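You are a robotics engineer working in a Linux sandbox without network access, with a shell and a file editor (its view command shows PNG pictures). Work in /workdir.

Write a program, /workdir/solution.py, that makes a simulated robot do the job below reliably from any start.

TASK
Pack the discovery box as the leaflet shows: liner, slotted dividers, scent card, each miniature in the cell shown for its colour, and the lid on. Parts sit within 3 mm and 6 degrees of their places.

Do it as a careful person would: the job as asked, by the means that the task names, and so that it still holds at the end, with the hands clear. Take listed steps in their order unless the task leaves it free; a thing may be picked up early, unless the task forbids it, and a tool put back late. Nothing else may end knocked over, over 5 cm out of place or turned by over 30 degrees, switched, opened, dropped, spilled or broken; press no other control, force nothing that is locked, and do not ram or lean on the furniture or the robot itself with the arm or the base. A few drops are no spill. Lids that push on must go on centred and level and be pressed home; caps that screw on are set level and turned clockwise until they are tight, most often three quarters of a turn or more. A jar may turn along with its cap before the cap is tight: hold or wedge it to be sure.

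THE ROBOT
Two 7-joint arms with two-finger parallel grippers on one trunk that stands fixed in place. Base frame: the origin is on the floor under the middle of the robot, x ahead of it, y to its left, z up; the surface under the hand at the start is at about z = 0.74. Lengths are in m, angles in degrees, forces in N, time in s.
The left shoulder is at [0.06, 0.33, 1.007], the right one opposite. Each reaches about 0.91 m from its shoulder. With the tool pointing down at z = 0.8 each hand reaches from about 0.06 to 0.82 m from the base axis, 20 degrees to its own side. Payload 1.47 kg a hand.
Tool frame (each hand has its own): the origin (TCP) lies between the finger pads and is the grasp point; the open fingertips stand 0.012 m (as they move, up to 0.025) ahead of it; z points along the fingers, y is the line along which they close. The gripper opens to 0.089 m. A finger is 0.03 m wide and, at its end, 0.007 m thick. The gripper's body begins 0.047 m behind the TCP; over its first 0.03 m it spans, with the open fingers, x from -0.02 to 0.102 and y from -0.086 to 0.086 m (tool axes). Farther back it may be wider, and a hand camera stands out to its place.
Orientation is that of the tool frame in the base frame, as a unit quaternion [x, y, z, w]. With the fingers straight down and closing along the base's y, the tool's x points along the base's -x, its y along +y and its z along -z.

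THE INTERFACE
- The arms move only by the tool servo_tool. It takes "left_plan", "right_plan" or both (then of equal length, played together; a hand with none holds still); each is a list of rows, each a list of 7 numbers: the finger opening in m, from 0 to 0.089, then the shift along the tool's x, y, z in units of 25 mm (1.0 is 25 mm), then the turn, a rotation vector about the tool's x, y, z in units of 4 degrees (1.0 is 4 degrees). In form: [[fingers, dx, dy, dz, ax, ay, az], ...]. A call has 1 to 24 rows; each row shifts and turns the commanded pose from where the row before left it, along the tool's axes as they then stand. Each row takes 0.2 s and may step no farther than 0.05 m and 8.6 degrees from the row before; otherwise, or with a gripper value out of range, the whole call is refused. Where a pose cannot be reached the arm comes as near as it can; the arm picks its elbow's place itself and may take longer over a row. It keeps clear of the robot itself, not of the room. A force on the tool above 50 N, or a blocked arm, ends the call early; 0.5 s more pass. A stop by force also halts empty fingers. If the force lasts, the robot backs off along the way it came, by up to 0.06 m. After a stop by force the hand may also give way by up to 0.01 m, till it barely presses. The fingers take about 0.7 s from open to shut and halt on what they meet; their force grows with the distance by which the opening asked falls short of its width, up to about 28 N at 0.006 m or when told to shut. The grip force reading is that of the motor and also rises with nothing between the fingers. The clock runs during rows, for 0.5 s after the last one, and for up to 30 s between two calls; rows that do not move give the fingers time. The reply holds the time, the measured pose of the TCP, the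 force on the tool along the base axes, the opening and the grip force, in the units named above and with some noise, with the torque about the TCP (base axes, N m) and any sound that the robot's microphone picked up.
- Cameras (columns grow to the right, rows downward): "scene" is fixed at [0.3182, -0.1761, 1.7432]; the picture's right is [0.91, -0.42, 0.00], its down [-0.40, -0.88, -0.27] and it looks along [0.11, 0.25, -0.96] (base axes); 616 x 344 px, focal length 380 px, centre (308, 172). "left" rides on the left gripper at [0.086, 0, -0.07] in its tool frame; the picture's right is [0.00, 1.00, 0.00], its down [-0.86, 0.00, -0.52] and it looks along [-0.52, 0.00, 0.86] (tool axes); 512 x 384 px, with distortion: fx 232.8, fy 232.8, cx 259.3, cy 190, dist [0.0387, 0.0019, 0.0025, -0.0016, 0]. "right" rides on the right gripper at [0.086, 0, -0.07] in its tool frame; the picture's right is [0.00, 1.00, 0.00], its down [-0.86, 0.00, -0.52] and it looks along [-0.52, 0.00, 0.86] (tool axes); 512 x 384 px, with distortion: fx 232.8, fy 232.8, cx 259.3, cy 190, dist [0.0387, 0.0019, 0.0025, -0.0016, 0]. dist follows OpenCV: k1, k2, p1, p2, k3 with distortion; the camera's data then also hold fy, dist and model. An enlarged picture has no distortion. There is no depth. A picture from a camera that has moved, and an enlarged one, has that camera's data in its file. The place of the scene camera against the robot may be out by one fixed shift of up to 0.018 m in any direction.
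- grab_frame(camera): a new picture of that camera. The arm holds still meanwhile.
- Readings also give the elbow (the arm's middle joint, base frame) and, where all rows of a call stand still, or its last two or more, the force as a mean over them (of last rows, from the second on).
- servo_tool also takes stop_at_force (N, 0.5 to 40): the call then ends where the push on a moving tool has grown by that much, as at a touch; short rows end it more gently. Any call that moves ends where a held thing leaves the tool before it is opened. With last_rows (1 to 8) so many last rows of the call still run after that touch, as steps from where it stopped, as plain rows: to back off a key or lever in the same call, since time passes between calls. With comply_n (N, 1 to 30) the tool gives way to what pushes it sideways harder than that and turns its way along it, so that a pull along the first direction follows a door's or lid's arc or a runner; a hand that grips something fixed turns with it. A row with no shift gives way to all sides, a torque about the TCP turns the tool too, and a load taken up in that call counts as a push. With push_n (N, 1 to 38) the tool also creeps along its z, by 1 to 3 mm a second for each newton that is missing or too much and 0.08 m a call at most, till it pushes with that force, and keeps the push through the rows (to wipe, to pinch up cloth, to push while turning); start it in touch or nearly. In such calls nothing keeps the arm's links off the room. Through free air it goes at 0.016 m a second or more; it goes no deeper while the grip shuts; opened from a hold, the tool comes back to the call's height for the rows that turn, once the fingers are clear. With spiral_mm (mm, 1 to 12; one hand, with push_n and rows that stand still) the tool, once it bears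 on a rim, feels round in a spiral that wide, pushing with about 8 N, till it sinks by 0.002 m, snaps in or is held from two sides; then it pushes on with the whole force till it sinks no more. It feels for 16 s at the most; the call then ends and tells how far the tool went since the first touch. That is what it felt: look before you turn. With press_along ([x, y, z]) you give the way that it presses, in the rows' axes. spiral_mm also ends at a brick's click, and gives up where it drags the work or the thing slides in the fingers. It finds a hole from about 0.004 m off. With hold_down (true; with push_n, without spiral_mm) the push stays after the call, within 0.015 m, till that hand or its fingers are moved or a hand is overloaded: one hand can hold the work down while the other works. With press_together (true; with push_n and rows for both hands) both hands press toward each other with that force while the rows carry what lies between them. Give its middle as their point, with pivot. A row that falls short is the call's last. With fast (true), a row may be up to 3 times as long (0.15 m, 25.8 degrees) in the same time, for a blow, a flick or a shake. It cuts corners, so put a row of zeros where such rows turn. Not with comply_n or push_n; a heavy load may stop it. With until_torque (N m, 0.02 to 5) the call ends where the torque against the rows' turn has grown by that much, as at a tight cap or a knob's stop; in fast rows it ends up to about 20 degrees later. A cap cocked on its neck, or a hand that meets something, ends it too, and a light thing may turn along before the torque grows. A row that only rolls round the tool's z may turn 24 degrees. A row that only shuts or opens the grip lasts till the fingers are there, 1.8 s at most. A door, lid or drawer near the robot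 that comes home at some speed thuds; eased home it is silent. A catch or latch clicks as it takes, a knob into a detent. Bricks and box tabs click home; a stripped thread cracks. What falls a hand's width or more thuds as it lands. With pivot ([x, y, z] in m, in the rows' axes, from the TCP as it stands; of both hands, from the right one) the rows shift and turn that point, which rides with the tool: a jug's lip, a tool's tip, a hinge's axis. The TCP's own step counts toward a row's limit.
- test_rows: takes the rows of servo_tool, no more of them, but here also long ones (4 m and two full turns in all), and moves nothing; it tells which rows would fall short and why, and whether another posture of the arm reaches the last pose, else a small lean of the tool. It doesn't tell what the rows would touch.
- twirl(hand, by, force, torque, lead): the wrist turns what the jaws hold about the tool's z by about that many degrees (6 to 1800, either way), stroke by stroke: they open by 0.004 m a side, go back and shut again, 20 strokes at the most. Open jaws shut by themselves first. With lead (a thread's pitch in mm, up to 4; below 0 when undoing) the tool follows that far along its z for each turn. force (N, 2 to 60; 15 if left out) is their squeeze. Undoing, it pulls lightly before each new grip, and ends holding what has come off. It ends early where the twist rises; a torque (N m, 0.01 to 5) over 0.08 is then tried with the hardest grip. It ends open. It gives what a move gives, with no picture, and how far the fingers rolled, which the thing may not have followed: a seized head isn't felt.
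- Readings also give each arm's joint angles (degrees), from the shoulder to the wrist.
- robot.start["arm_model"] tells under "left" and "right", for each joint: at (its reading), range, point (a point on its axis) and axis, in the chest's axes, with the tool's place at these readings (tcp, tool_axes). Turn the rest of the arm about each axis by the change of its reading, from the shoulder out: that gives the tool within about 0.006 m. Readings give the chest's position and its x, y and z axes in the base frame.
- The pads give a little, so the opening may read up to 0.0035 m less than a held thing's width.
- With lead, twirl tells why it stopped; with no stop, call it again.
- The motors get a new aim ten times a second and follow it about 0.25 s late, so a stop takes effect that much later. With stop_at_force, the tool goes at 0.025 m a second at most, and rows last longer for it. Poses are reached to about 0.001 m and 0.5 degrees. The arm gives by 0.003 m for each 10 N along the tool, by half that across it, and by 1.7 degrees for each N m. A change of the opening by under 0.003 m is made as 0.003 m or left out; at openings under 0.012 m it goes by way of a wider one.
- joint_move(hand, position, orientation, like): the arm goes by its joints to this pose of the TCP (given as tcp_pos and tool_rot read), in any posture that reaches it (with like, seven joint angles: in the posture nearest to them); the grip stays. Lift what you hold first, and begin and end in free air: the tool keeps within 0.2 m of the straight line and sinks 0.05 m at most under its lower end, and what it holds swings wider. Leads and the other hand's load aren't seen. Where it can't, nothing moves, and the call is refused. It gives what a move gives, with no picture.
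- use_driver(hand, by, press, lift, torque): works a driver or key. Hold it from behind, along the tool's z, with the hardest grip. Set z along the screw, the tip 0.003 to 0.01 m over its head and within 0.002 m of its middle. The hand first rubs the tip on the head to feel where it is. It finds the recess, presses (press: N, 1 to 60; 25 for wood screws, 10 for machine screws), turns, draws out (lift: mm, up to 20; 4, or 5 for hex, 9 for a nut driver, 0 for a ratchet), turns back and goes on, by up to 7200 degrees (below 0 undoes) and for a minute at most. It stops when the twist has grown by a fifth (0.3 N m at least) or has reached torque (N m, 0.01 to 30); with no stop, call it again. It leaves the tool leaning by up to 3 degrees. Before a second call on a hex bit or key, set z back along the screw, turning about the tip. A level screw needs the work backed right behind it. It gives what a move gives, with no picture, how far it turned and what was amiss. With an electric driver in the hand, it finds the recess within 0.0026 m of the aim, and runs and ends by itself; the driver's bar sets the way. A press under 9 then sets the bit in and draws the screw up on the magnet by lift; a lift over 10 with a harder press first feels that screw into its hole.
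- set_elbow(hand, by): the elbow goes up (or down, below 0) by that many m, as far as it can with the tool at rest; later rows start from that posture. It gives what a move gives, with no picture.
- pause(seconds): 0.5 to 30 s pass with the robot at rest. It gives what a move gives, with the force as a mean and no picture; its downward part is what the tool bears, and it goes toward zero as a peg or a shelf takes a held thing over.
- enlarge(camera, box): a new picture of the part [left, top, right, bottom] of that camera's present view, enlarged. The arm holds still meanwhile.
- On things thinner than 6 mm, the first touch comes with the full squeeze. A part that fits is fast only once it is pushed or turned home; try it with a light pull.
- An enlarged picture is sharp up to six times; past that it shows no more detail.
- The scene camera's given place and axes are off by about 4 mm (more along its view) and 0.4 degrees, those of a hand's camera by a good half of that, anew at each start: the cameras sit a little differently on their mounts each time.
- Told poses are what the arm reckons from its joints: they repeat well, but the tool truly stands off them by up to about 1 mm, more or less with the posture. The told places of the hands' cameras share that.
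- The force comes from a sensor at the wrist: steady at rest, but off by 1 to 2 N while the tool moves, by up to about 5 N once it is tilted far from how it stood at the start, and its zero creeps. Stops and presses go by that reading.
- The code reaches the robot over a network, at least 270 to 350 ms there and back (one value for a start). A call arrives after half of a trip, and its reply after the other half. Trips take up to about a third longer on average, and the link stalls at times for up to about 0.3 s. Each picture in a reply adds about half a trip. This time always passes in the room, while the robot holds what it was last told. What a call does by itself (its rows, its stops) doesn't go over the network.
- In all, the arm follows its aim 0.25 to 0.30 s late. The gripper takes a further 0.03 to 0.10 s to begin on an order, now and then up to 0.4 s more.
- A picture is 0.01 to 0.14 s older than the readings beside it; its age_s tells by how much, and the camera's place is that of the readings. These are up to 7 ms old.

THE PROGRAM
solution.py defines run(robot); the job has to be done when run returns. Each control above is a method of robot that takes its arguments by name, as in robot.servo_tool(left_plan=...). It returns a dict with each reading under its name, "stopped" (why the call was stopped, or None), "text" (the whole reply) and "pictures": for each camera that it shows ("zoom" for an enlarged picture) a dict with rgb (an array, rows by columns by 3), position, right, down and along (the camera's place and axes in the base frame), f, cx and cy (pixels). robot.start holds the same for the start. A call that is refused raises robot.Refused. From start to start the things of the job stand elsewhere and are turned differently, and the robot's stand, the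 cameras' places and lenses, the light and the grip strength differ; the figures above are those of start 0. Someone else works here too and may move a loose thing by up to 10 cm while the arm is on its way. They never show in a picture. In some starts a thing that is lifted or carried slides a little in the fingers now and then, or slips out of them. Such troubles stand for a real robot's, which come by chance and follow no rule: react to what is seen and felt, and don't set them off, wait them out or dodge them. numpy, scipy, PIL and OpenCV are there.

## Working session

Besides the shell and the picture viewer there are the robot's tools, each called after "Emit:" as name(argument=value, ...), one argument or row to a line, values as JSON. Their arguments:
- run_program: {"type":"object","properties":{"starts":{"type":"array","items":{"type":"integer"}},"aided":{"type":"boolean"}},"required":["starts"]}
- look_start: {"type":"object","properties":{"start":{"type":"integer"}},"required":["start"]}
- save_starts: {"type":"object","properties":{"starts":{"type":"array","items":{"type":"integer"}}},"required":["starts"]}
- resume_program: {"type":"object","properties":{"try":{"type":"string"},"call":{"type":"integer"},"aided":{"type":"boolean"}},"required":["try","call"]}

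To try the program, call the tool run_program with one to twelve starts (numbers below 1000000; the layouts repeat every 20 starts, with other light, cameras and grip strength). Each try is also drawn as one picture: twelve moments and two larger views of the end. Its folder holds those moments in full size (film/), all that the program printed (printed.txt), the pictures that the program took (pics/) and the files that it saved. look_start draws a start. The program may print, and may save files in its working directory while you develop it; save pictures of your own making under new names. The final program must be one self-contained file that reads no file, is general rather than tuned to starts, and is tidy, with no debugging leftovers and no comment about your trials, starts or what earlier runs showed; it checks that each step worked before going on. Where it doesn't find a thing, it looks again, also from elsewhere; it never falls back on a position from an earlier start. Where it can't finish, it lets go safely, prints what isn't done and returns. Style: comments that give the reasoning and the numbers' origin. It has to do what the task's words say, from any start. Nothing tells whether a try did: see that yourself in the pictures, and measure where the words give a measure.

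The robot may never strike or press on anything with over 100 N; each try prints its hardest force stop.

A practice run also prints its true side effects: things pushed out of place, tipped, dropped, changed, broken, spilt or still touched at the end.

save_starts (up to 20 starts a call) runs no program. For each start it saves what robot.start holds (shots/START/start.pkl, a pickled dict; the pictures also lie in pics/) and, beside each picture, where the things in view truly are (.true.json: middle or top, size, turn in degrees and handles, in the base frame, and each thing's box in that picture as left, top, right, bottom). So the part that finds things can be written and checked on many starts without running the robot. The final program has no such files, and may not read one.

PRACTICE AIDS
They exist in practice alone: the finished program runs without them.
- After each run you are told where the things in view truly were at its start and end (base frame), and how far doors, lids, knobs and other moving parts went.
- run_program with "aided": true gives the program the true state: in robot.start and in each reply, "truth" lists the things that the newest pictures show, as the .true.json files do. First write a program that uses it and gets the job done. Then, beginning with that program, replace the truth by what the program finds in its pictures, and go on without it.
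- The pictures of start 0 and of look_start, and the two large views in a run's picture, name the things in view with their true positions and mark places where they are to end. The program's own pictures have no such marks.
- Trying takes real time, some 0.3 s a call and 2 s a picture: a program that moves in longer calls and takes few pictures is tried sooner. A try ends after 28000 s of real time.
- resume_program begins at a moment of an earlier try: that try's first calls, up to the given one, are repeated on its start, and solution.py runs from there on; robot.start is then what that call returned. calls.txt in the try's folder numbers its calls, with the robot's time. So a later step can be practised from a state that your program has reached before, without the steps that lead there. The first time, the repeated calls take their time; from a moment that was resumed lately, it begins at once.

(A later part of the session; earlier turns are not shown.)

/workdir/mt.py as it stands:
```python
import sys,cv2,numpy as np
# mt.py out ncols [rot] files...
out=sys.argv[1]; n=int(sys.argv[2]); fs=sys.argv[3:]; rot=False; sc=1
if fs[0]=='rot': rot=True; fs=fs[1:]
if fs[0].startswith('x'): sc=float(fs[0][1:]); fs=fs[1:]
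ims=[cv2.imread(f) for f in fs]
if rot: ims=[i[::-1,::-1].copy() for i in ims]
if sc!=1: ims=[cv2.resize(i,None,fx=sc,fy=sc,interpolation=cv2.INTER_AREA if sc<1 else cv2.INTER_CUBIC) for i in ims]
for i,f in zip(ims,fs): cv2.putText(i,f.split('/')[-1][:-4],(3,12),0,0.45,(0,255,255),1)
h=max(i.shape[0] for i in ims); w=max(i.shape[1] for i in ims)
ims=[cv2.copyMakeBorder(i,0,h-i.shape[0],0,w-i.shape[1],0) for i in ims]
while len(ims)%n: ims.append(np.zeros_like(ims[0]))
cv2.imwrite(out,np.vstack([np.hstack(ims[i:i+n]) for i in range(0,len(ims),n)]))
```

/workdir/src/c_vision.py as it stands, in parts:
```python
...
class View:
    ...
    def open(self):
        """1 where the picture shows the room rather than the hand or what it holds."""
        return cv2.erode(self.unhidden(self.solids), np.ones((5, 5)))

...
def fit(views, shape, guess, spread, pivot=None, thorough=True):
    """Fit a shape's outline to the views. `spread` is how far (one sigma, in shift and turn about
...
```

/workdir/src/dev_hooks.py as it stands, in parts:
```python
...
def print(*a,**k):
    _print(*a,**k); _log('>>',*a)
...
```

```bash
cd /workdir; grep -n "Trouble" runs/045_start910/log.txt | head -20; awk '/^pack liner/{f=1} f' runs/045_start910/log.txt | cut -c1-200 | grep -v "spot " | head -48; tail -4 runs/045_start815/log.txt | cut -c1-200
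```

```text
120:>> Trouble: the liner does not go in.
212:>> Trouble: the liner does not go in.
304:>> Trouble: the liner does not go in.
338:>> Trouble: the left hand did not arrive (4 mm short).
431:>> Trouble: the liner does not go in.
523:>> Trouble: the liner does not go in.
728:>> Trouble: the teal miniature slipped out of the fingers.
817:>> Trouble: the right hand did not arrive (5 mm short).
833:>> Trouble: the right hand did not arrive (5 mm short).
849:>> Trouble: the right hand did not arrive (5 mm short).
865:>> Trouble: the right hand did not arrive (5 mm short).
881:>> Trouble: the right hand did not arrive (5 mm short).
919:>> Trouble: the right hand did not arrive (5 mm short).
1023:>> Trouble: the pink miniature does not go in.
1126:>> Trouble: the pink miniature does not go in.
pack liner  c50
locate liner  c50
   fit004 Liner m=1.00 n=214 [644.8 149.5 742.3 yaw -83.5 tilt 0.2] d=[-0.85, 0.32, 1.29, 0.12, -0.18, -0.05] 
   plan left span 6.0 tool [593.5 143.8 788.8 yaw -83.5 tilt 0.2] effort 0.7 place None 0s
pick left liner  c52 j=[-131, -44, 134, 75, 32, 74, -58] [661.3 126.2 912.6 yaw 119.9 tilt 0.0]
   feel l 834>789 short=0.0 err=[-0.1, -0.4, -0.5] dF=[0.1, -0.1, -0.3] dQ=[0.02, 0.01, -0.0] gap=14.9 c55
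   feel l 789>809 short=0.0 err=[-0.2, -1.0, -0.2] dF=[0.1, 0.1, -0.7] dQ=[0.05, -0.01, 0.01] gap=6.0 c57
line_up left  c57 j=[-108, -55, 112, 101, 57, 66, 82] [593.3 142.8 808.6 yaw -83.5 tilt 0.5]
   fit005 Box m=0.71 n=219 [510.1 -89.4 736.7 yaw 84.9 tilt 0.6] d=[2.3, -2.73, 0.87, 0.53, 0.05, -0.12] 
   fit006 Liner m=1.00 n=34 [512.1 -52.9 812.4 yaw 85.2 tilt 1.2] d=[0.4, 0.23, 0.15, 0.03, -0.23, 0.0] 
   feel l 823>807 short=13.3 err=[0.8, 0.3, 13.2] dF=[0.2, -0.5, 1.5] dQ=[-0.06, -0.09, 0.0] gap=6.0 c65
   feel l 821>831 short=0.0 err=[-0.7, -0.4, -0.3] dF=[-0.2, 0.5, -1.5] dQ=[0.05, 0.09, 0.01] gap=6.0 c66
line_up left  c66 j=[-117, -50, 145, 74, 29, 64, -70] [563.9 -93.2 830.3 yaw 84.8 tilt 0.6]
   fit007 Box m=0.64 n=221 [509.8 -89.2 736.7 yaw 84.8 tilt 0.6] d=[0.21, 0.32, -0.03, 0.06, -0.24, -0.09] 
   fit008 Liner m=0.94 n=34 [516.3 -48.8 812.3 yaw 84.5 tilt 1.9] d=[-2.41, -0.18, -1.11, -0.07, 1.22, 0.19] 
   feel l 829>813 short=7.8 err=[0.4, 0.1, 7.8] dF=[0.0, 0.0, 1.9] dQ=[-0.1, 0.11, -0.01] gap=6.0 c73
   feel l 821>831 short=0.0 err=[-0.7, 0.1, -0.6] dF=[0.0, -0.1, -2.1] dQ=[0.09, -0.12, 0.01] gap=6.0 c74
line_up left  c74 j=[-117, -51, 144, 72, 29, 66, -69] [562.8 -95.8 830.5 yaw 85.0 tilt 1.2]
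   fit009 Box m=0.65 n=219 [509.7 -89.2 736.7 yaw 84.9 tilt 0.5] d=[-0.05, 0.17, 0.06, 0.06, 0.11, 0.11] 
   fit010 Liner m=0.86 n=36 [515.6 -48.9 812.6 yaw 84.9 tilt 0.8] d=[-0.37, 0.21, -0.2, 0.04, 0.19, -0.05] 
   fit011 Liner m=0.66 n=76 [515.3 -48.6 813.4 yaw 85.0 tilt 1.0] d=[-0.37, 0.37, -0.9, -0.08, -0.42, -0.18] 
   fit012 Liner m=1.00 n=60 [515.2 -51.7 820.7 yaw 85.0 tilt 1.4] d=[2.85, 0.15, -8.29, -0.05, -0.91, -0.16] 
   feel l 823>807 short=9.1 err=[-0.3, -0.1, 9.1] dF=[0.1, 0.1, 1.2] dQ=[-0.16, -0.01, -0.01] gap=6.0 c83
   feel l 816>826 short=0.0 err=[0.6, -0.1, 0.3] dF=[0.0, -0.1, -1.3] dQ=[0.12, -0.0, 0.02] gap=6.0 c84
line_up left  c84 j=[-116, -51, 143, 74, 31, 64, -70] [563.9 -91.7 826.2 yaw 85.1 tilt 0.8]
   fit013 Box m=0.67 n=203 [509.8 -89.4 736.7 yaw 84.9 tilt 0.5] d=[-0.11, -0.16, -0.07, 0.04, -0.12, 0.01] 
   fit014 Liner m=1.00 n=34 [517.6 -48.9 812.4 yaw 84.5 tilt 1.1] d=[-0.95, -0.13, -0.45, -0.02, 0.56, -0.0] 
   fit015 Liner m=0.99 n=61 [517.4 -49.4 814.4 yaw 84.6 tilt 0.7] d=[-0.35, -0.08, -2.27, -0.21, 0.12, -0.11] 
   fit016 Liner m=1.00 n=60 [517.6 -49.4 814.7 yaw 84.6 tilt 0.9] d=[-0.25, -0.18, -2.7, -0.02, -0.01, -0.04] 
   feel l 824>808 short=12.9 err=[0.9, 0.2, 12.9] dF=[-0.1, 0.2, 1.5] dQ=[-0.08, 0.06, -0.0] gap=6.0 c93
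   feel l 820>830 short=0.0 err=[-0.9, -0.0, 0.0] dF=[-0.1, -0.1, -1.5] dQ=[0.1, -0.04, -0.0] gap=6.0 c94
line_up left  c94 j=[-115, -52, 141, 73, 32, 65, -71] [563.5 -94.3 830.4 yaw 84.5 tilt 1.1]
   fit017 Box m=0.65 n=208 [509.8 -89.1 736.5 yaw 84.9 tilt 0.5] d=[0.3, 0.05, -0.19, -0.01, 0.02, -0.03] 
   fit018 Liner m=0.94 n=34 [516.1 -48.1 813.6 yaw 84.4 tilt 1.1] d=[-2.21, 0.12, -1.05, -0.01, 1.16, 0.1] 
   fit019 Liner m=0.66 n=74 [516.3 -47.3 812.4 yaw 84.5 tilt 1.0] d=[-2.87, 0.15, 0.01, 0.11, 0.94, 0.08] 
   fit020 Liner m=1.00 n=59 [516.0 -49.5 819.4 yaw 84.5 tilt 0.6] d=[-0.2, 0.05, -6.86, -0.04, -0.03, 0.01] 
   feel l 824>807 short=8.8 err=[0.6, 0.5, 8.8] dF=[0.2, 0.2, 1.3] dQ=[-0.15, 0.01, 0.0] gap=6.0 c103
   feel l 816>826 short=0.0 err=[-0.6, -0.6, 0.5] dF=[-0.2, 0.0, -1.4] dQ=[0.13, 0.02, 0.01] gap=6.0 c104
line_up left  c104 j=[-114, -52, 140, 74, 32, 65, -71] [562.4 -93.2 826.6 yaw 85.0 tilt 1.2]
   fit021 Box m=0.67 n=208 [509.8 -89.5 736.5 yaw 84.7 tilt 0.4] d=[-0.39, -0.01, 0.06, 0.06, -0.1, -0.2] 
   fit022 Liner m=1.00 n=35 [516.1 -50.4 811.3 yaw 84.7 tilt 1.1] d=[0.91, -0.13, 0.41, 0.02, -0.51, -0.13] 
   fit023 Liner m=1.00 n=74 [516.6 -50.1 809.3 yaw 84.5 tilt 1.3] d=[0.47, -0.36, 2.16, 0.32, -0.01, 0.04] 
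   fit024 Liner m=0.99 n=74 [516.3 -50.1 809.0 yaw 84.6 tilt 1.0] d=[0.34, -0.22, 2.67, 0.09, 0.16, -0.07] 
   feel l 828>812 short=13.4 err=[0.2, -0.3, 13.4] dF=[0.0, 0.0, 1.5] dQ=[-0.05, 0.08, -0.0] gap=6.0 c113
   feel l 826>836 short=0.0 err=[-0.4, 0.3, -0.2] dF=[-0.2, 0.0, -1.6] dQ=[0.07, -0.09, 0.02] gap=6.0 c114
line_up left  c114 j=[-115, -52, 140, 72, 33, 67, -72] [564.4 -93.6 835.5 yaw 84.6 tilt 0.7]
   fit025 Box m=0.64 n=224 [509.5 -89.3 736.4 yaw 84.6 tilt 0.5] d=[0.13, 0.28, -0.16, -0.05, -0.07, -0.02] 
   fit026 Liner m=0.92 n=36 [516.5 -47.4 813.6 yaw 84.5 tilt 0.5] d=[-2.5, 0.12, -1.12, -0.05, 1.01, 0.26] 
   feel r 844>834 short=5.2 err=[0.4, 0.8, 5.2] dF=[-0.5, 0.2, 1.4] dQ=[-0.05, 0.07, -0.0] gap=20.0 c410
   fit078 Lid m=1.00 n=258 [535.9 -141.2 772.0 yaw 158.5 tilt 0.3] d=[-0.14, -0.76, -1.3, 0.01, -0.08, 0.07] 
>> The box is packed and closed.
real 1004s cpu 55s
```

```bash
cd /workdir && awk '/^pack liner/{f=1} f' runs/045_start911/log.txt | cut -c1-200 | grep -v "spot " | head -40
```

```text
pack liner  c70
locate liner  c70
   fit005 Liner m=1.00 n=214 [507.7 125.0 740.5 yaw 177.6 tilt 0.3] d=[0.44, -1.34, -0.55, 0.14, 0.25, -0.02] 
   plan left span 6.0 tool [509.6 176.5 786.9 yaw 177.6 tilt 0.3] effort 0.0 place None 0s
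pick left liner  c72 j=[-15, 17, 44, 110, -14, 58, 5] [531.8 108.1 913.5 yaw 150.2 tilt 0.3]
   feel l 835>787 short=0.0 err=[0.4, 0.5, 0.1] dF=[0.2, -0.2, 0.0] dQ=[0.02, -0.03, 0.02] gap=15.2 c74
   feel l 787>807 short=0.0 err=[1.0, -0.0, -0.2] dF=[-0.3, -0.3, -0.8] dQ=[0.05, 0.01, 0.01] gap=6.1 c76
line_up left  c76 j=[-18, 19, 37, 126, -18, 39, 30] [510.6 176.5 806.7 yaw 177.7 tilt 0.4]
   fit006 Box m=1.00 n=221 [385.9 -79.3 742.9 yaw 75.6 tilt 0.5] d=[-0.15, 0.4, 0.26, 0.36, -0.07, -0.02] 
   fit007 Liner m=1.00 n=37 [398.4 -41.2 812.2 yaw 75.8 tilt 0.2] d=[-0.13, 0.31, -0.3, 0.03, 0.21, -0.05] 
   feel l 829>813 short=0.0 err=[-0.3, -0.2, -0.2] dF=[-0.5, -0.2, 0.4] dQ=[0.06, -0.05, -0.01] gap=6.1 c84
   feel l 813>798 short=0.0 err=[0.0, 0.8, 0.6] dF=[-0.2, -0.2, 0.3] dQ=[0.02, -0.03, -0.01] gap=6.1 c86
press left liner  c88 j=[7, 40, 50, 101, -35, 57, -34] [439.0 -93.7 829.0 yaw 75.5 tilt 0.5]
   feel l 829>805 short=5.8 err=[-0.2, -0.2, 5.8] dF=[0.4, 0.1, 1.4] dQ=[-0.08, -0.02, -0.02] gap=0.0 c90
   fit008 Liner m=1.00 n=226 [391.2 -78.6 748.5 yaw 75.3 tilt 0.5] d=[2.05, -2.06, 2.2, -0.11, -0.36, -0.21] 
>> Trouble: the liner does not show in its place.
pack_level liner  c98
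pack liner  c98
locate_fallen liner  c98
examine_fallen liner   c98
   loose009 Liner m=1.00 n=226 [391.0 -79.1 747.7 yaw 75.4 tilt 0.4] d=[-0.0, 0.0, 0.0, 0.0, 0.0, 0.0] merit 1.04 mid [388. -78. 768.] slots 0.00
   plan right span 6.0 tool [441.2 -92.1 793.9 yaw -104.6 tilt 0.4] effort 1.1 place None 0s
pick right liner  c105 j=[22, -3, 14, 134, 1, 49, 36] [401.3 -79.8 891.5 yaw 179.9 tilt 0.2]
   feel r 835>794 short=0.0 err=[-0.0, -0.3, 0.2] dF=[0.0, 0.0, 0.0] dQ=[0.0, -0.02, 0.01] gap=14.7 c107
>> Trouble: the fingers missed the liner.
locate_fallen liner  c110
examine_fallen liner   c110
   loose010 Liner m=1.00 n=226 [390.4 -78.6 748.3 yaw 75.6 tilt 0.4] d=[-0.0, 0.0, 0.0, -0.0, -0.0, 0.0] merit 1.04 mid [387. -78. 768.] slots 0.00
   plan right span 6.0 tool [402.9 -28.9 795.2 yaw 165.6 tilt 0.4] effort 1.7 place None 0s
pick right liner  c117 j=[50, -6, -11, 137, -1, 49, -110] [375.8 -71.3 893.5 yaw -30.1 tilt 0.2]
   feel r 834>795 short=0.0 err=[-0.1, 0.4, 1.3] dF=[0.0, 0.1, 0.2] dQ=[-0.03, 0.01, -0.0] gap=15.7 c120
   feel r 795>815 short=0.0 err=[-0.3, 0.0, 1.1] dF=[-0.6, -1.5, -2.9] dQ=[-0.04, 0.05, -0.01] gap=6.1 c122
line_up right  c122 j=[48, 11, -7, 131, 2, 37, 54] [402.6 -28.9 816.3 yaw 165.5 tilt 0.5]
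   fit011 Box m=0.98 n=204 [385.3 -78.4 744.2 yaw 75.2 tilt 0.6] d=[0.71, 0.82, 1.29, 0.14, 0.1, -0.37] 
   fit012 Liner m=1.00 n=35 [349.6 -70.5 814.0 yaw 75.2 tilt 0.1] d=[-0.56, 0.58, -0.29, 0.02, 0.32, 0.16] 
   feel r 833>817 short=3.6 err=[-0.9, 0.6, 3.6] dF=[0.3, 0.1, 1.1] dQ=[-0.02, -0.07, -0.01] gap=6.1 c129
   feel r 821>831 short=0.0 err=[0.6, -0.6, -0.2] dF=[-0.1, 0.2, -1.4] dQ=[-0.02, 0.04, 0.01] gap=6.1 c130
line_up right  c130 j=[46, 10, -5, 129, 2, 42, 54] [402.9 -29.0 830.7 yaw 165.5 tilt 1.2]
   fit013 Box m=0.98 n=202 [385.5 -78.3 744.2 yaw 75.2 tilt 0.5] d=[0.14, -0.23, -0.01, -0.17, 0.01, -0.03] 
   fit014 Liner m=0.97 n=38 [350.7 -69.3 811.6 yaw 75.4 tilt 0.8] d=[1.08, 0.09, 0.49, 0.05, -0.62, -0.15] 
```

```bash
cd /workdir && sed -n 1,32p runs/045_start910/log.txt | cut -c1-170 | grep -v "Miniature"; echo; sed -n 1,36p runs/045_start911/log.txt | cut -c1-170 | grep -v "Miniature"; python3 mt.py v/a.png 3 runs/045_start910/fits/00[1-5]_*.jpg runs/045_start910/fits/007_*.jpg
```

```text
overview  c4
   spot Leaflet  0.91 [816.0 -64.0 740.0 yaw -90.0 tilt 0.0]
   spot Lid  0.83 [494.0 -344.0 740.0 yaw 64.0 tilt 0.0]
   spot Box  0.94 [514.0 -82.0 740.0 yaw 84.0 tilt 0.0]
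   spot Rack  0.86 [468.0 126.0 740.0 yaw -76.0 tilt 0.0]
   spot Liner  0.88 [644.0 150.0 740.0 yaw 8.0 tilt 0.0]
read_leaflet c17
calibrate right c19 j=[4, 22, 17, 126, -152, 47, 159] [661.7 -165.8 883.4 yaw -179.9 tilt 74.9]
locate lid  c19
   spot Lid  0.99 [492.5 -347.5 740.0 yaw 66.0 tilt 0.0]
   fit001 Lid m=1.00 n=256 [491.0 -346.3 736.2 yaw 155.9 tilt 0.4] d=[1.83, -0.5, -4.77, 0.11, 0.35, -0.09] 
   mount 5 ([1.09, -0.63, -5.87], '[494.6 -347.2 740.7 yaw 155.9 tilt 0.0]')
calibrate left c34 j=[11, -42, -18, 136, -12, 85, -1] [330.2 400.4 1059.4 yaw 180.0 tilt 0.4]
locate liner  c34
   joint_move [-13.7, -39.7, -0.4, 135.7, -0.5, 83.8, -14.1] [0.3302, -0.4001, 1.0605] c36
   spot Liner  0.75 [648.5 148.5 740.0 yaw 6.0 tilt 0.0]
   fit002 Liner m=1.00 n=226 [644.7 151.2 737.3 yaw -83.5 tilt 0.1] d=[-3.04, -3.51, -3.69, 0.06, -0.09, 0.53] 
   mount 5 ([0.81, 1.13, -2.71], '[644.1 150.1 740.7 yaw -83.5 tilt 0.0]')
locate box  c48
   spot Box  0.96 [506.5 -87.5 740.0 yaw 84.0 tilt 0.0]
   fit003 Box m=0.73 n=231 [507.2 -91.5 735.8 yaw 85.0 tilt 1.2] d=[-3.89, -1.14, -5.2, -1.15, 0.16, 0.99] 
pack_level liner  c50
pack liner  c50

overview  c4
   spot Leaflet  0.86 [634.0 -126.0 740.0 yaw -92.0 tilt 0.0]
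   spot Lid  0.94 [320.0 -396.0 740.0 yaw 80.0 tilt 0.0]
   spot Box  0.94 [388.0 -74.0 740.0 yaw 76.0 tilt 0.0]
   spot Rack  1.41 [316.0 138.0 740.0 yaw -68.0 tilt 0.0]
   spot Liner  0.91 [510.0 128.0 740.0 yaw 88.0 tilt 0.0]
read_leaflet c17
calibrate right c21 j=[12, -42, -18, 136, -12, 85, -1] [329.6 -400.4 1060.0 yaw -180.0 tilt 0.2]
locate liner  c21
   spot Liner  0.88 [504.5 126.5 740.0 yaw 88.0 tilt 0.0]
   fit001 Liner m=1.00 n=226 [503.8 126.4 741.7 yaw 177.7 tilt 0.5] d=[0.68, 0.08, 0.67, -0.1, -0.46, -0.25] 
   joint_move [-14.1, -39.2, -0.3, 135.5, -0.2, 83.9, -14.3] [0.3304, -0.3999, 1.0598] c30
   mount 5 None
locate lid  c39
   spot Lid  0.96 [320.5 -395.5 740.0 yaw 80.0 tilt 0.0]
   fit002 Lid m=1.00 n=258 [323.3 -394.8 741.7 yaw 80.0 tilt 0.5] d=[1.2, -2.59, 0.65, -0.21, -0.46, 0.01] 
   mount 4 ([3.08, 1.63, 1.9], '[321.0 -397.5 741.1 yaw 80.0 tilt 0.0]')
calibrate left c51 j=[-7, -40, -5, 136, -3, 84, -11] [329.8 400.7 1058.9 yaw 179.9 tilt 0.5]
locate liner  c51
   spot Liner  0.65 [508.3 120.9 740.0 yaw 177.7 tilt 0.0]
   fit003 Liner m=1.00 n=214 [507.5 126.2 736.2 yaw 177.6 tilt 0.4] d=[1.04, -5.21, -4.83, 0.24, 0.31, -0.16] 
   mount 5 ([0.82, 1.73, -4.25], '[507.5 125.1 740.7 yaw 177.6 tilt 0.0]')
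locate box  c66
   joint_move [-14.1, -39.4, -0.2, 135.6, -0.2, 84.0, -14.3] [0.3297, 0.3997, 1.0598] c68
   spot Box  0.88 [380.5 -83.5 740.0 yaw 76.0 tilt 0.0]
   fit004 Box m=0.93 n=231 [386.3 -79.3 742.6 yaw 75.6 tilt 0.2] d=[5.51, -4.6, 1.62, 0.1, 0.14, -0.43] 
pack_level liner  c70
```

View /workdir/v/a.png

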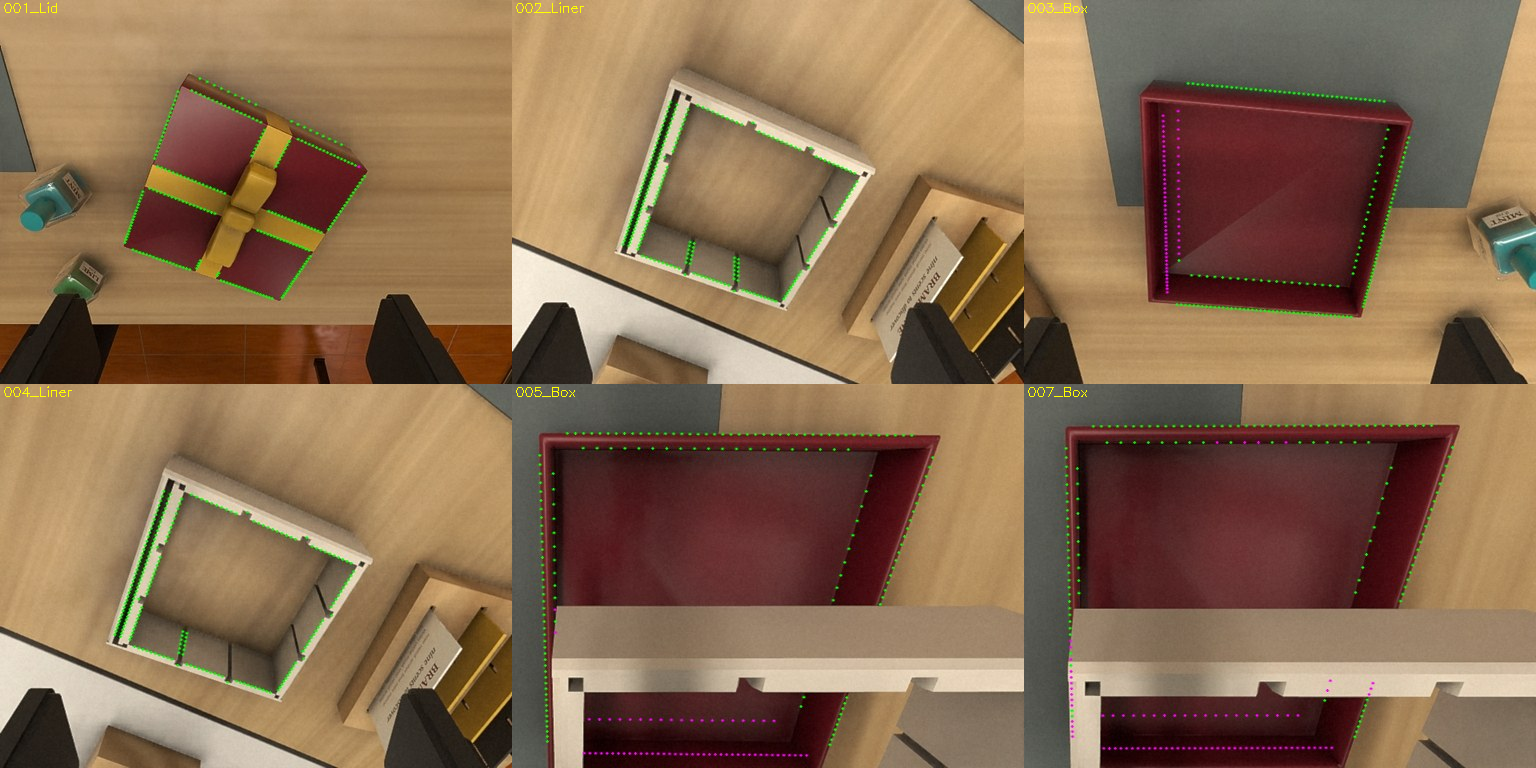

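```bash
cd /workdir && cat > th.py <<'E'
import re,glob,collections,numpy as np
D=collections.defaultdict(list)
for f in sorted(glob.glob('runs/0[2-9]*/log.txt')):
    if int(f[5:8])<26: continue
    ctx=''
    for l in open(f):
        if not l.startswith(' ') and not l.startswith('>>'): ctx=l.split()[0]; k=0; who=' '.join(l.split()[1:3])
        m=re.match(r'\s+fit(\d+) (\w+) m=([\d.]+) n=(\d+)',l)
        if m:
            D[ctx,m[2],min(k,1)].append((float(m[3]),f[5:-8],m[1])); k+=1
for k,v in sorted(D.items()):
    v.sort(); print(k,len(v),np.percentile([x[0] for x in v],(2,10,50)).round(2),' '.join(f'{a}:{b[:3]}_{b[9:]}/{c}' for a,b,c in v[:4]))
E
python3 th.py; grep -n "^pack pink" -A42 runs/045_start910/log.txt | cut -c1-200 | grep -v "spot "
```

```text
('hand_over', 'Plate', 0) 2 [0.73 0.75 0.86] 0.72:027_603/018 1.0:026_519/027
('line_up', 'Box', 0) 192 [0.62 0.64 0.92] 0.58:045_910/247 0.61:045_910/135 0.62:045_910/045 0.62:045_910/090
('line_up', 'Lid', 1) 115 [0.77 0.94 0.99] 0.6:027_616/077 0.73:027_616/078 0.77:026_518/081 0.78:045_907/077
('line_up', 'Liner', 0) 776 [0.76 0.88 0.97] 0.47:028_600/019 0.71:031_707/051 0.73:045_904/061 0.74:045_910/318
('line_up', 'Liner', 1) 993 [0.61 0.86 0.97] 0.11:027_615/046 0.21:027_615/008 0.22:027_615/047 0.28:027_602/008
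('line_up', 'Miniature', 1) 646 [0.59 0.78 0.96] 0.38:031_710/043 0.46:027_608/064 0.46:045_912/052 0.47:027_612/067
('line_up', 'Plate', 1) 412 [0.8  0.86 0.94] 0.76:026_505/035 0.78:045_901/011 0.79:045_900/039 0.8:026_501/018
('locate', 'Box', 0) 70 [0.86 0.89 0.97] 0.73:045_910/003 0.86:026_514/004 0.86:045_907/003 0.88:027_609/004
('locate', 'Box', 1) 1 [0.96 0.96 0.96] 0.96:045_910/249
('locate', 'Lid', 0) 118 [0.82 0.9  1.  ] 0.8:041_800/002 0.81:031_700/002 0.82:045_900/001 0.83:030_600/004
('locate', 'Liner', 0) 154 [1. 1. 1.] 0.55:028_600/020 1.0:026_501/003 1.0:026_501/005 1.0:026_504/004
('locate', 'Liner', 1) 6 [0.56 0.58 0.76] 0.56:028_600/022 0.6:045_910/251 0.61:028_600/021 0.92:045_910/250
('locate', 'Plate', 1) 280 [0.95 0.97 0.99] 0.86:027_611/009 0.86:030_611/021 0.86:045_911/017 0.88:045_901/009
('locate', 'Rack', 0) 280 [0.94 0.98 0.99] 0.88:027_603/026 0.89:026_501/022 0.93:031_701/009 0.93:031_709/014
('locate_miniature', 'Miniature', 0) 414 [0.58 0.84 0.98] 0.02:031_708/062 0.42:031_708/077 0.43:045_900/080 0.5:031_702/070
('overview', 'Liner', 0) 1 [0.63 0.63 0.63] 0.63:028_600/023
('overview', 'Liner', 1) 1 [0.54 0.54 0.54] 0.54:028_600/024
('press', 'Liner', 0) 41 [0.41 0.98 1.  ] 0.39:030_600/014 0.42:030_615/012 0.59:030_611/013 0.75:041_809/008
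('read_leaflet', 'Leaflet', 0) 61 [0.76 0.96 1.  ] 0.54:028_603/001 0.74:041_805/009 0.86:041_809/001 0.96:026_504/001
('read_leaflet', 'Leaflet', 1) 34 [0.59 0.66 0.98] 0.58:041_805/003 0.6:041_805/007 0.66:027_603/003 0.66:027_603/004
('shove', 'Plate', 0) 26 [0.55 0.68 1.  ] 0.52:041_805/048 0.59:041_813/044 0.6:041_813/047 0.77:041_813/043
800:pack pink miniature  c1124
801-locate_miniature pink miniature  c1124
803-   fit317 Miniature m=0.88 n=93 [706.8 -150.8 741.3 yaw 71.1 tilt 4.2] d=[2.13, 2.34, 0.33, 4.2, 0.62, -3.86] 
804-   plan right span 15.2 tool [711.7 -151.6 808.1 yaw 161.2 tilt 4.2] effort 0.6 place None 0s
805-pick right pink miniature  c1126 j=[15, 48, 2, 62, -1, 71, -14] [710.6 -145.6 875.4 yaw -150.0 tilt 0.3]
806-   feel r 836>808 short=0.0 err=[0.6, -0.6, 0.8] dF=[0.0, -0.2, 0.1] dQ=[0.02, -0.01, -0.0] gap=24.0 c1128
807-   feel r 808>828 short=0.0 err=[0.9, -0.4, 0.3] dF=[-0.2, -0.2, -1.5] dQ=[0.02, 0.0, -0.0] gap=14.9 c1130
808-line_up right  c1130 j=[17, 55, -5, 56, 6, 73, 31] [712.6 -152.0 828.4 yaw 161.1 tilt 4.1]
809-   fit318 Liner m=0.74 n=148 [506.8 -87.6 746.9 yaw 168.6 tilt 1.0] d=[-2.7, -0.45, 0.3, 0.07, 0.09, -0.01] 
810-   fit319 Miniature m=0.98 n=83 [512.1 -55.0 812.9 yaw 82.2 tilt 1.3] d=[-0.03, -0.11, -0.73, 0.11, 0.48, -3.94] 
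811-   feel r 864>848 short=0.0 err=[0.3, 0.1, 1.2] dF=[-0.1, 0.0, 3.6] dQ=[-0.07, 0.03, 0.01] gap=14.9 c1138
812-   feel r 848>818 short=31.2 err=[0.0, -0.1, 31.2] dF=[0.3, 0.6, -2.2] dQ=[0.07, -0.04, -0.01] gap=14.9 c1139
813-   feel r 849>864 short=0.0 err=[-1.0, -0.6, -0.0] dF=[0.0, -0.4, -1.6] dQ=[-0.04, -0.02, 0.01] gap=14.9 c1140
814-line_up right  c1140 j=[33, 17, -2, 113, 0, 49, 46] [511.7 -56.4 864.0 yaw 164.9 tilt 0.8]
815-   fit320 Liner m=0.78 n=151 [512.1 -88.7 747.2 yaw 168.5 tilt 0.9] d=[-5.41, 0.02, 0.21, -0.01, -0.08, -0.06] 
816-   fit321 Miniature m=0.98 n=85 [512.8 -56.3 811.7 yaw 79.1 tilt 1.1] d=[0.02, 0.12, -0.31, -0.01, 0.16, -0.28] 
817->> Trouble: the right hand did not arrive (5 mm short).
818-put_aside right c1146 j=[32, 18, -1, 111, 1, 50, 46] [519.0 -57.0 869.1 yaw 164.3 tilt 0.8]
819-set_down right  c1146 j=[32, 18, -1, 111, 1, 50, 46] [519.0 -57.0 869.1 yaw 164.3 tilt 0.8]
820-   joint_move [-14.1, -39.7, -0.2, 135.8, -0.3, 83.8, -14.0] [0.3296, -0.3996, 1.0597] c1149
821-   feel r 877>823 short=0.0 err=[-0.3, 0.6, 0.8] dF=[-0.4, -0.3, 0.2] dQ=[-0.01, 0.07, 0.01] gap=14.9 c1151
822-   feel r 823>799 short=8.7 err=[-0.6, 0.3, 8.7] dF=[0.2, 0.4, 0.3] dQ=[-0.03, -0.01, 0.0] gap=14.9 c1152
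823-locate_miniature pink miniature  c1154
825-   fit322 Miniature m=0.98 n=121 [482.0 -211.4 741.2 yaw 30.6 tilt 0.5] d=[-0.42, 0.3, 0.18, 0.22, 0.47, 0.56] 
826-   plan right span 15.2 tool [482.6 -211.4 808.1 yaw -149.4 tilt 0.5] effort 0.0 place None 0s
827-pick right pink miniature  c1156 j=[0, 2, 16, 131, -1, 47, -14] [486.2 -208.9 875.2 yaw -150.0 tilt 0.0]
828-   feel r 835>808 short=0.0 err=[0.0, -0.4, -0.3] dF=[0.1, -0.6, 0.5] dQ=[0.09, 0.06, -0.0] gap=24.4 c1158
829-   feel r 808>828 short=0.0 err=[-0.4, 0.1, -0.7] dF=[-0.2, -0.2, -0.9] dQ=[-0.02, 0.01, 0.01] gap=14.9 c1160
830-line_up right  c1160 j=[0, 7, 15, 134, -3, 40, -13] [482.2 -211.3 827.4 yaw -149.3 tilt 0.5]
831-   fit323 Liner m=0.76 n=148 [512.7 -88.6 747.1 yaw 168.5 tilt 1.2] d=[-0.61, -0.25, -0.1, -0.13, 0.24, 0.05] 
832-   fit324 Miniature m=0.96 n=81 [518.0 -56.3 812.0 yaw -10.4 tilt 1.0] d=[-0.17, 0.06, -0.05, 0.06, 0.14, -0.83] 
833->> Trouble: the right hand did not arrive (5 mm short).
834-put_aside right c1166 j=[14, 18, 18, 112, -8, 50, 49] [518.3 -55.8 868.9 yaw 167.7 tilt 1.6]
835-set_down right  c1166 j=[14, 18, 18, 112, -8, 50, 49] [518.3 -55.8 868.9 yaw 167.7 tilt 1.6]
836-   joint_move [-14.3, -39.6, -0.3, 135.6, 0.1, 83.9, -14.8] [0.33, -0.4001, 1.0604] c1169
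837-   feel r 876>823 short=0.0 err=[-0.9, -1.0, -1.5] dF=[0.1, 0.2, -0.4] dQ=[-0.02, -0.02, 0.0] gap=14.9 c1171
838-   feel r 823>799 short=9.2 err=[-0.4, -0.8, 9.2] dF=[-0.2, -0.1, 0.5] dQ=[-0.01, 0.04, -0.01] gap=14.9 c1172
839-locate_miniature pink miniature  c1174
841-   fit325 Miniature m=0.98 n=123 [481.7 -212.5 741.3 yaw 29.1 tilt 0.5] d=[-1.2, -0.5, 0.31, 0.2, 0.43, -0.91] 
842-   plan right span 15.2 tool [482.3 -212.5 808.2 yaw -150.9 tilt 0.5] effort 0.0 place None 0s
```

```bash
cd /workdir && sed -n 722,799p runs/045_start910/log.txt | cut -c1-170 | grep -v "spot \|joint_move\|   plan\|blobs"; python3 mt.py v/a.png 3 runs/045_start910/fits/{315,318,323}_*.jpg
```

```text
pick right teal miniature  c1004 j=[4, 4, 11, 129, -1, 48, 15] [498.2 -216.4 875.7 yaw 179.7 tilt 0.2]
   feel r 835>808 short=0.0 err=[-0.5, -0.7, 0.0] dF=[0.3, 0.3, 0.0] dQ=[-0.03, -0.04, 0.01] gap=24.4 c1006
   feel r 808>828 short=0.0 err=[-0.3, -0.3, 0.0] dF=[0.0, -0.1, -0.6] dQ=[-0.01, -0.0, 0.0] gap=14.9 c1008
line_up right  c1008 j=[4, 9, 10, 132, -2, 40, -8] [495.2 -219.9 827.7 yaw -157.0 tilt 0.4]
   STOP c1009 stopped in row 6 (right hand): the held thing left the tool; the commanded pose is now the measured one [0.331, 0.3984, 1.0626] [0.4953, -0.2012, 0.9053] 0.
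   SOUND c1009 heard: thud
>> Trouble: the teal miniature slipped out of the fingers.
locate_miniature teal miniature  c1009
examine teal miniature  c1015
   fallen301 Miniature m=0.79 n=151 [506.5 -246.2 755.8 yaw -51.4 tilt 89.1] d=[-29.79, 36.8, -2.2, 40.8, 84.03, -39.52] mid [ 524. -268.  755.] axis [ 0.62 -0.78 -0.02] 
   cap teal 0.80
pick right teal miniature  c1022 j=[-12, 10, 17, 121, -4, 49, 38] [544.9 -287.5 874.4 yaw 149.9 tilt 0.0]
   feel r 839>777 short=0.0 err=[-0.6, 1.1, 0.2] dF=[0.3, 0.1, 0.0] dQ=[-0.04, -0.03, -0.0] gap=37.9 c1025
   feel r 777>797 short=0.0 err=[-1.1, 1.1, 0.1] dF=[-0.2, 0.0, -1.0] dQ=[0.05, 0.04, 0.01] gap=29.3 c1027
set_down right  c1027 j=[-3, 14, 23, 136, -68, 40, 128] [507.2 -247.6 797.4 yaw 128.7 tilt 33.9]
   feel r 846>792 short=0.0 err=[-0.9, 0.7, 1.2] dF=[0.5, 0.1, 0.0] dQ=[0.07, -0.02, -0.01] gap=29.3 c1030
   feel r 792>768 short=11.4 err=[-1.4, 1.2, 11.4] dF=[0.0, 0.4, 0.8] dQ=[-0.01, -0.01, 0.01] gap=29.3 c1031
locate_miniature teal miniature  c1033
examine teal miniature  c1041
   fallen302 Miniature m=0.72 n=160 [678.9 -28.9 756.7 yaw 91.1 tilt 88.5] d=[2.93, -46.9, -4.32, -71.99, 68.48, 68.01] mid [678.  -1. 756.] axis [-0.02  1.   -0.03] []
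   cap teal 0.88
pick left teal miniature  c1050 j=[-35, 55, 54, 90, 18, 49, -100] [675.4 128.7 874.7 yaw 90.0 tilt 54.8]
   feel l 836>773 short=0.0 err=[-0.6, -0.0, 2.0] dF=[0.3, 0.1, 0.0] dQ=[-0.01, 0.02, -0.0] gap=37.6 c1053
   feel l 773>793 short=0.0 err=[-0.6, 0.5, 1.7] dF=[0.2, -0.3, -1.1] dQ=[0.01, 0.01, 0.02] gap=29.5 c1055
set_down left  c1055 j=[-21, 67, 52, 86, 18, 33, -102] [677.1 9.4 794.7 yaw 91.1 tilt 56.4]
   feel l 848>794 short=0.0 err=[0.2, 1.0, -0.2] dF=[0.3, -0.2, 0.1] dQ=[-0.04, -0.04, -0.01] gap=29.3 c1058
   feel l 794>770 short=6.6 err=[0.1, 0.1, 6.6] dF=[0.1, 0.3, 1.2] dQ=[0.04, 0.02, -0.01] gap=29.3 c1059
locate_miniature teal miniature  c1061
   fit303 Miniature m=1.00 n=84 [606.3 130.0 740.7 yaw 0.5 tilt 0.9] d=[-0.22, 1.45, -0.27, 0.64, 0.68, 0.46] 
pick left teal miniature  c1064 j=[9, 28, 13, 96, -7, 58, -5] [610.1 127.3 875.1 yaw 150.2 tilt 0.2]
   feel l 835>808 short=0.0 err=[-0.2, -0.3, -0.6] dF=[0.2, 0.0, -0.3] dQ=[-0.01, -0.03, 0.0] gap=23.6 c1066
   feel l 808>828 short=0.0 err=[-0.2, -0.2, 0.3] dF=[0.1, 0.0, -0.8] dQ=[-0.01, -0.02, 0.0] gap=15.1 c1068
line_up left  c1068 j=[14, 31, 8, 98, -6, 52, 24] [606.9 129.0 827.9 yaw -179.5 tilt 0.8]
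   fit304 Liner m=0.99 n=140 [500.5 -86.4 746.5 yaw 168.7 tilt 1.4] d=[0.53, 0.12, -0.57, -0.02, 0.22, 0.21] 
   fit305 Miniature m=0.89 n=83 [500.7 -87.0 811.5 yaw -10.5 tilt 1.4] d=[-0.29, 0.3, -0.39, 0.07, 0.38, -1.18] 
   feel l 863>847 short=0.0 err=[-0.3, 0.3, -0.3] dF=[-0.1, 0.0, -0.1] dQ=[-0.01, 0.01, -0.0] gap=15.1 c1076
   feel l 847>817 short=0.0 err=[-0.1, 0.9, -1.4] dF=[0.0, 0.0, 0.0] dQ=[0.01, -0.0, -0.01] gap=14.9 c1077
   feel l 817>807 short=6.4 err=[-0.2, 0.5, 6.4] dF=[0.1, 0.1, 1.1] dQ=[-0.05, 0.01, -0.0] gap=14.9 c1078
   fit306 Liner m=1.00 n=129 [500.6 -86.5 746.2 yaw 168.7 tilt 1.5] d=[-0.08, -0.0, -0.26, -0.02, 0.06, 0.0] 
pack blue miniature  c1081
locate_miniature blue miniature  c1081
   fit307 Miniature m=0.92 n=89 [770.4 -140.1 740.7 yaw 10.4 tilt 0.5] d=[-2.16, -0.05, -0.28, 0.45, -0.27, -4.55] 
pick right blue miniature  c1084 j=[34, 24, -23, 115, 123, 24, -128] [678.8 -190.6 874.7 yaw -150.1 tilt 54.9]
   feel r 838>810 short=0.0 err=[-0.4, 0.7, -1.1] dF=[-0.3, 0.2, -0.2] dQ=[-0.04, 0.05, -0.01] gap=24.8 c1088
   feel r 810>830 short=0.0 err=[-0.3, 0.6, -1.0] dF=[-0.2, 0.0, -0.5] dQ=[0.04, 0.02, 0.01] gap=14.9 c1090
line_up right  c1090 j=[13, 55, 4, 60, -4, 55, 6] [767.7 -140.5 829.1 yaw -169.5 tilt 10.3]
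   fit308 Liner m=0.95 n=168 [500.8 -86.5 746.7 yaw 168.5 tilt 1.4] d=[-0.19, 0.0, 0.52, -0.03, -0.04, -0.14] 
   fit309 Miniature m=0.69 n=70 [467.4 -80.9 810.3 yaw -12.3 tilt 1.8] d=[0.05, 0.11, -0.13, -0.03, 0.16, 1.39] 
   fit310 Miniature m=0.84 n=70 [467.5 -80.8 810.2 yaw -14.7 tilt 2.0] d=[0.0, 0.23, -0.09, -0.22, 0.22, 3.84] 
   fit311 Miniature m=0.94 n=70 [467.5 -80.6 810.5 yaw -15.6 tilt 1.9] d=[0.23, 0.24, -0.31, -0.21, 0.05, 4.77] 
   feel r 864>848 short=0.0 err=[-0.8, -0.0, -1.0] dF=[0.0, -0.3, -0.4] dQ=[0.05, 0.0, 0.01] gap=14.9 c1100
   feel r 848>818 short=0.0 err=[-0.9, -0.4, -0.5] dF=[0.2, 0.1, 0.2] dQ=[-0.01, 0.03, 0.01] gap=14.9 c1101
   feel r 818>808 short=6.1 err=[-1.1, -0.4, 6.1] dF=[-0.1, -0.1, 0.8] dQ=[0.05, -0.01, -0.01] gap=14.9 c1102
   fit312 Liner m=0.99 n=144 [500.5 -86.5 746.8 yaw 168.7 tilt 1.5] d=[0.21, 0.01, 0.13, 0.01, 0.04, 0.15] 
pack purple miniature  c1105
locate_miniature purple miniature  c1105
   fit313 Miniature m=0.99 n=100 [643.4 -489.2 741.3 yaw 47.7 tilt 0.2] d=[2.28, -1.84, 0.27, 0.17, 0.16, 2.74] 
pick right purple miniature  c1107 j=[-5, 32, -12, 90, 7, 60, -19] [646.3 -484.7 876.9 yaw 179.9 tilt 0.3]
   feel r 835>808 short=0.0 err=[-0.8, -0.2, 0.1] dF=[0.2, 0.1, -0.1] dQ=[-0.02, -0.01, 0.0] gap=24.4 c1109
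   feel r 808>828 short=0.0 err=[-0.6, -0.1, 0.4] dF=[-0.4, -0.4, -0.9] dQ=[0.08, -0.0, -0.0] gap=14.9 c1111
line_up right  c1111 j=[0, 36, -20, 92, 14, 54, 19] [643.1 -489.3 828.6 yaw 137.4 tilt 0.3]
   fit314 Liner m=0.94 n=132 [500.0 -86.3 747.1 yaw 168.7 tilt 1.5] d=[0.52, -0.08, 0.29, 0.04, -0.01, 0.05] 
   fit315 Miniature m=0.98 n=83 [540.2 -60.3 813.1 yaw 78.5 tilt 1.4] d=[0.18, 0.17, 0.21, 0.01, 0.0, -0.17] 
   feel r 865>850 short=0.0 err=[0.2, 0.1, -0.6] dF=[0.1, 0.0, 0.1] dQ=[-0.01, -0.01, 0.01] gap=14.9 c1119
   feel r 850>820 short=0.0 err=[0.3, -0.1, -0.8] dF=[-0.4, 0.1, -0.2] dQ=[0.01, 0.06, -0.0] gap=14.9 c1120
   feel r 820>810 short=5.6 err=[0.5, 0.3, 5.7] dF=[0.1, 0.0, 1.6] dQ=[-0.03, -0.05, -0.0] gap=14.9 c1121
   fit316 Liner m=0.93 n=74 [504.1 -87.5 746.6 yaw 168.6 tilt 1.0] d=[-4.18, 0.44, -0.63, -0.06, -0.55, -0.16] 
```

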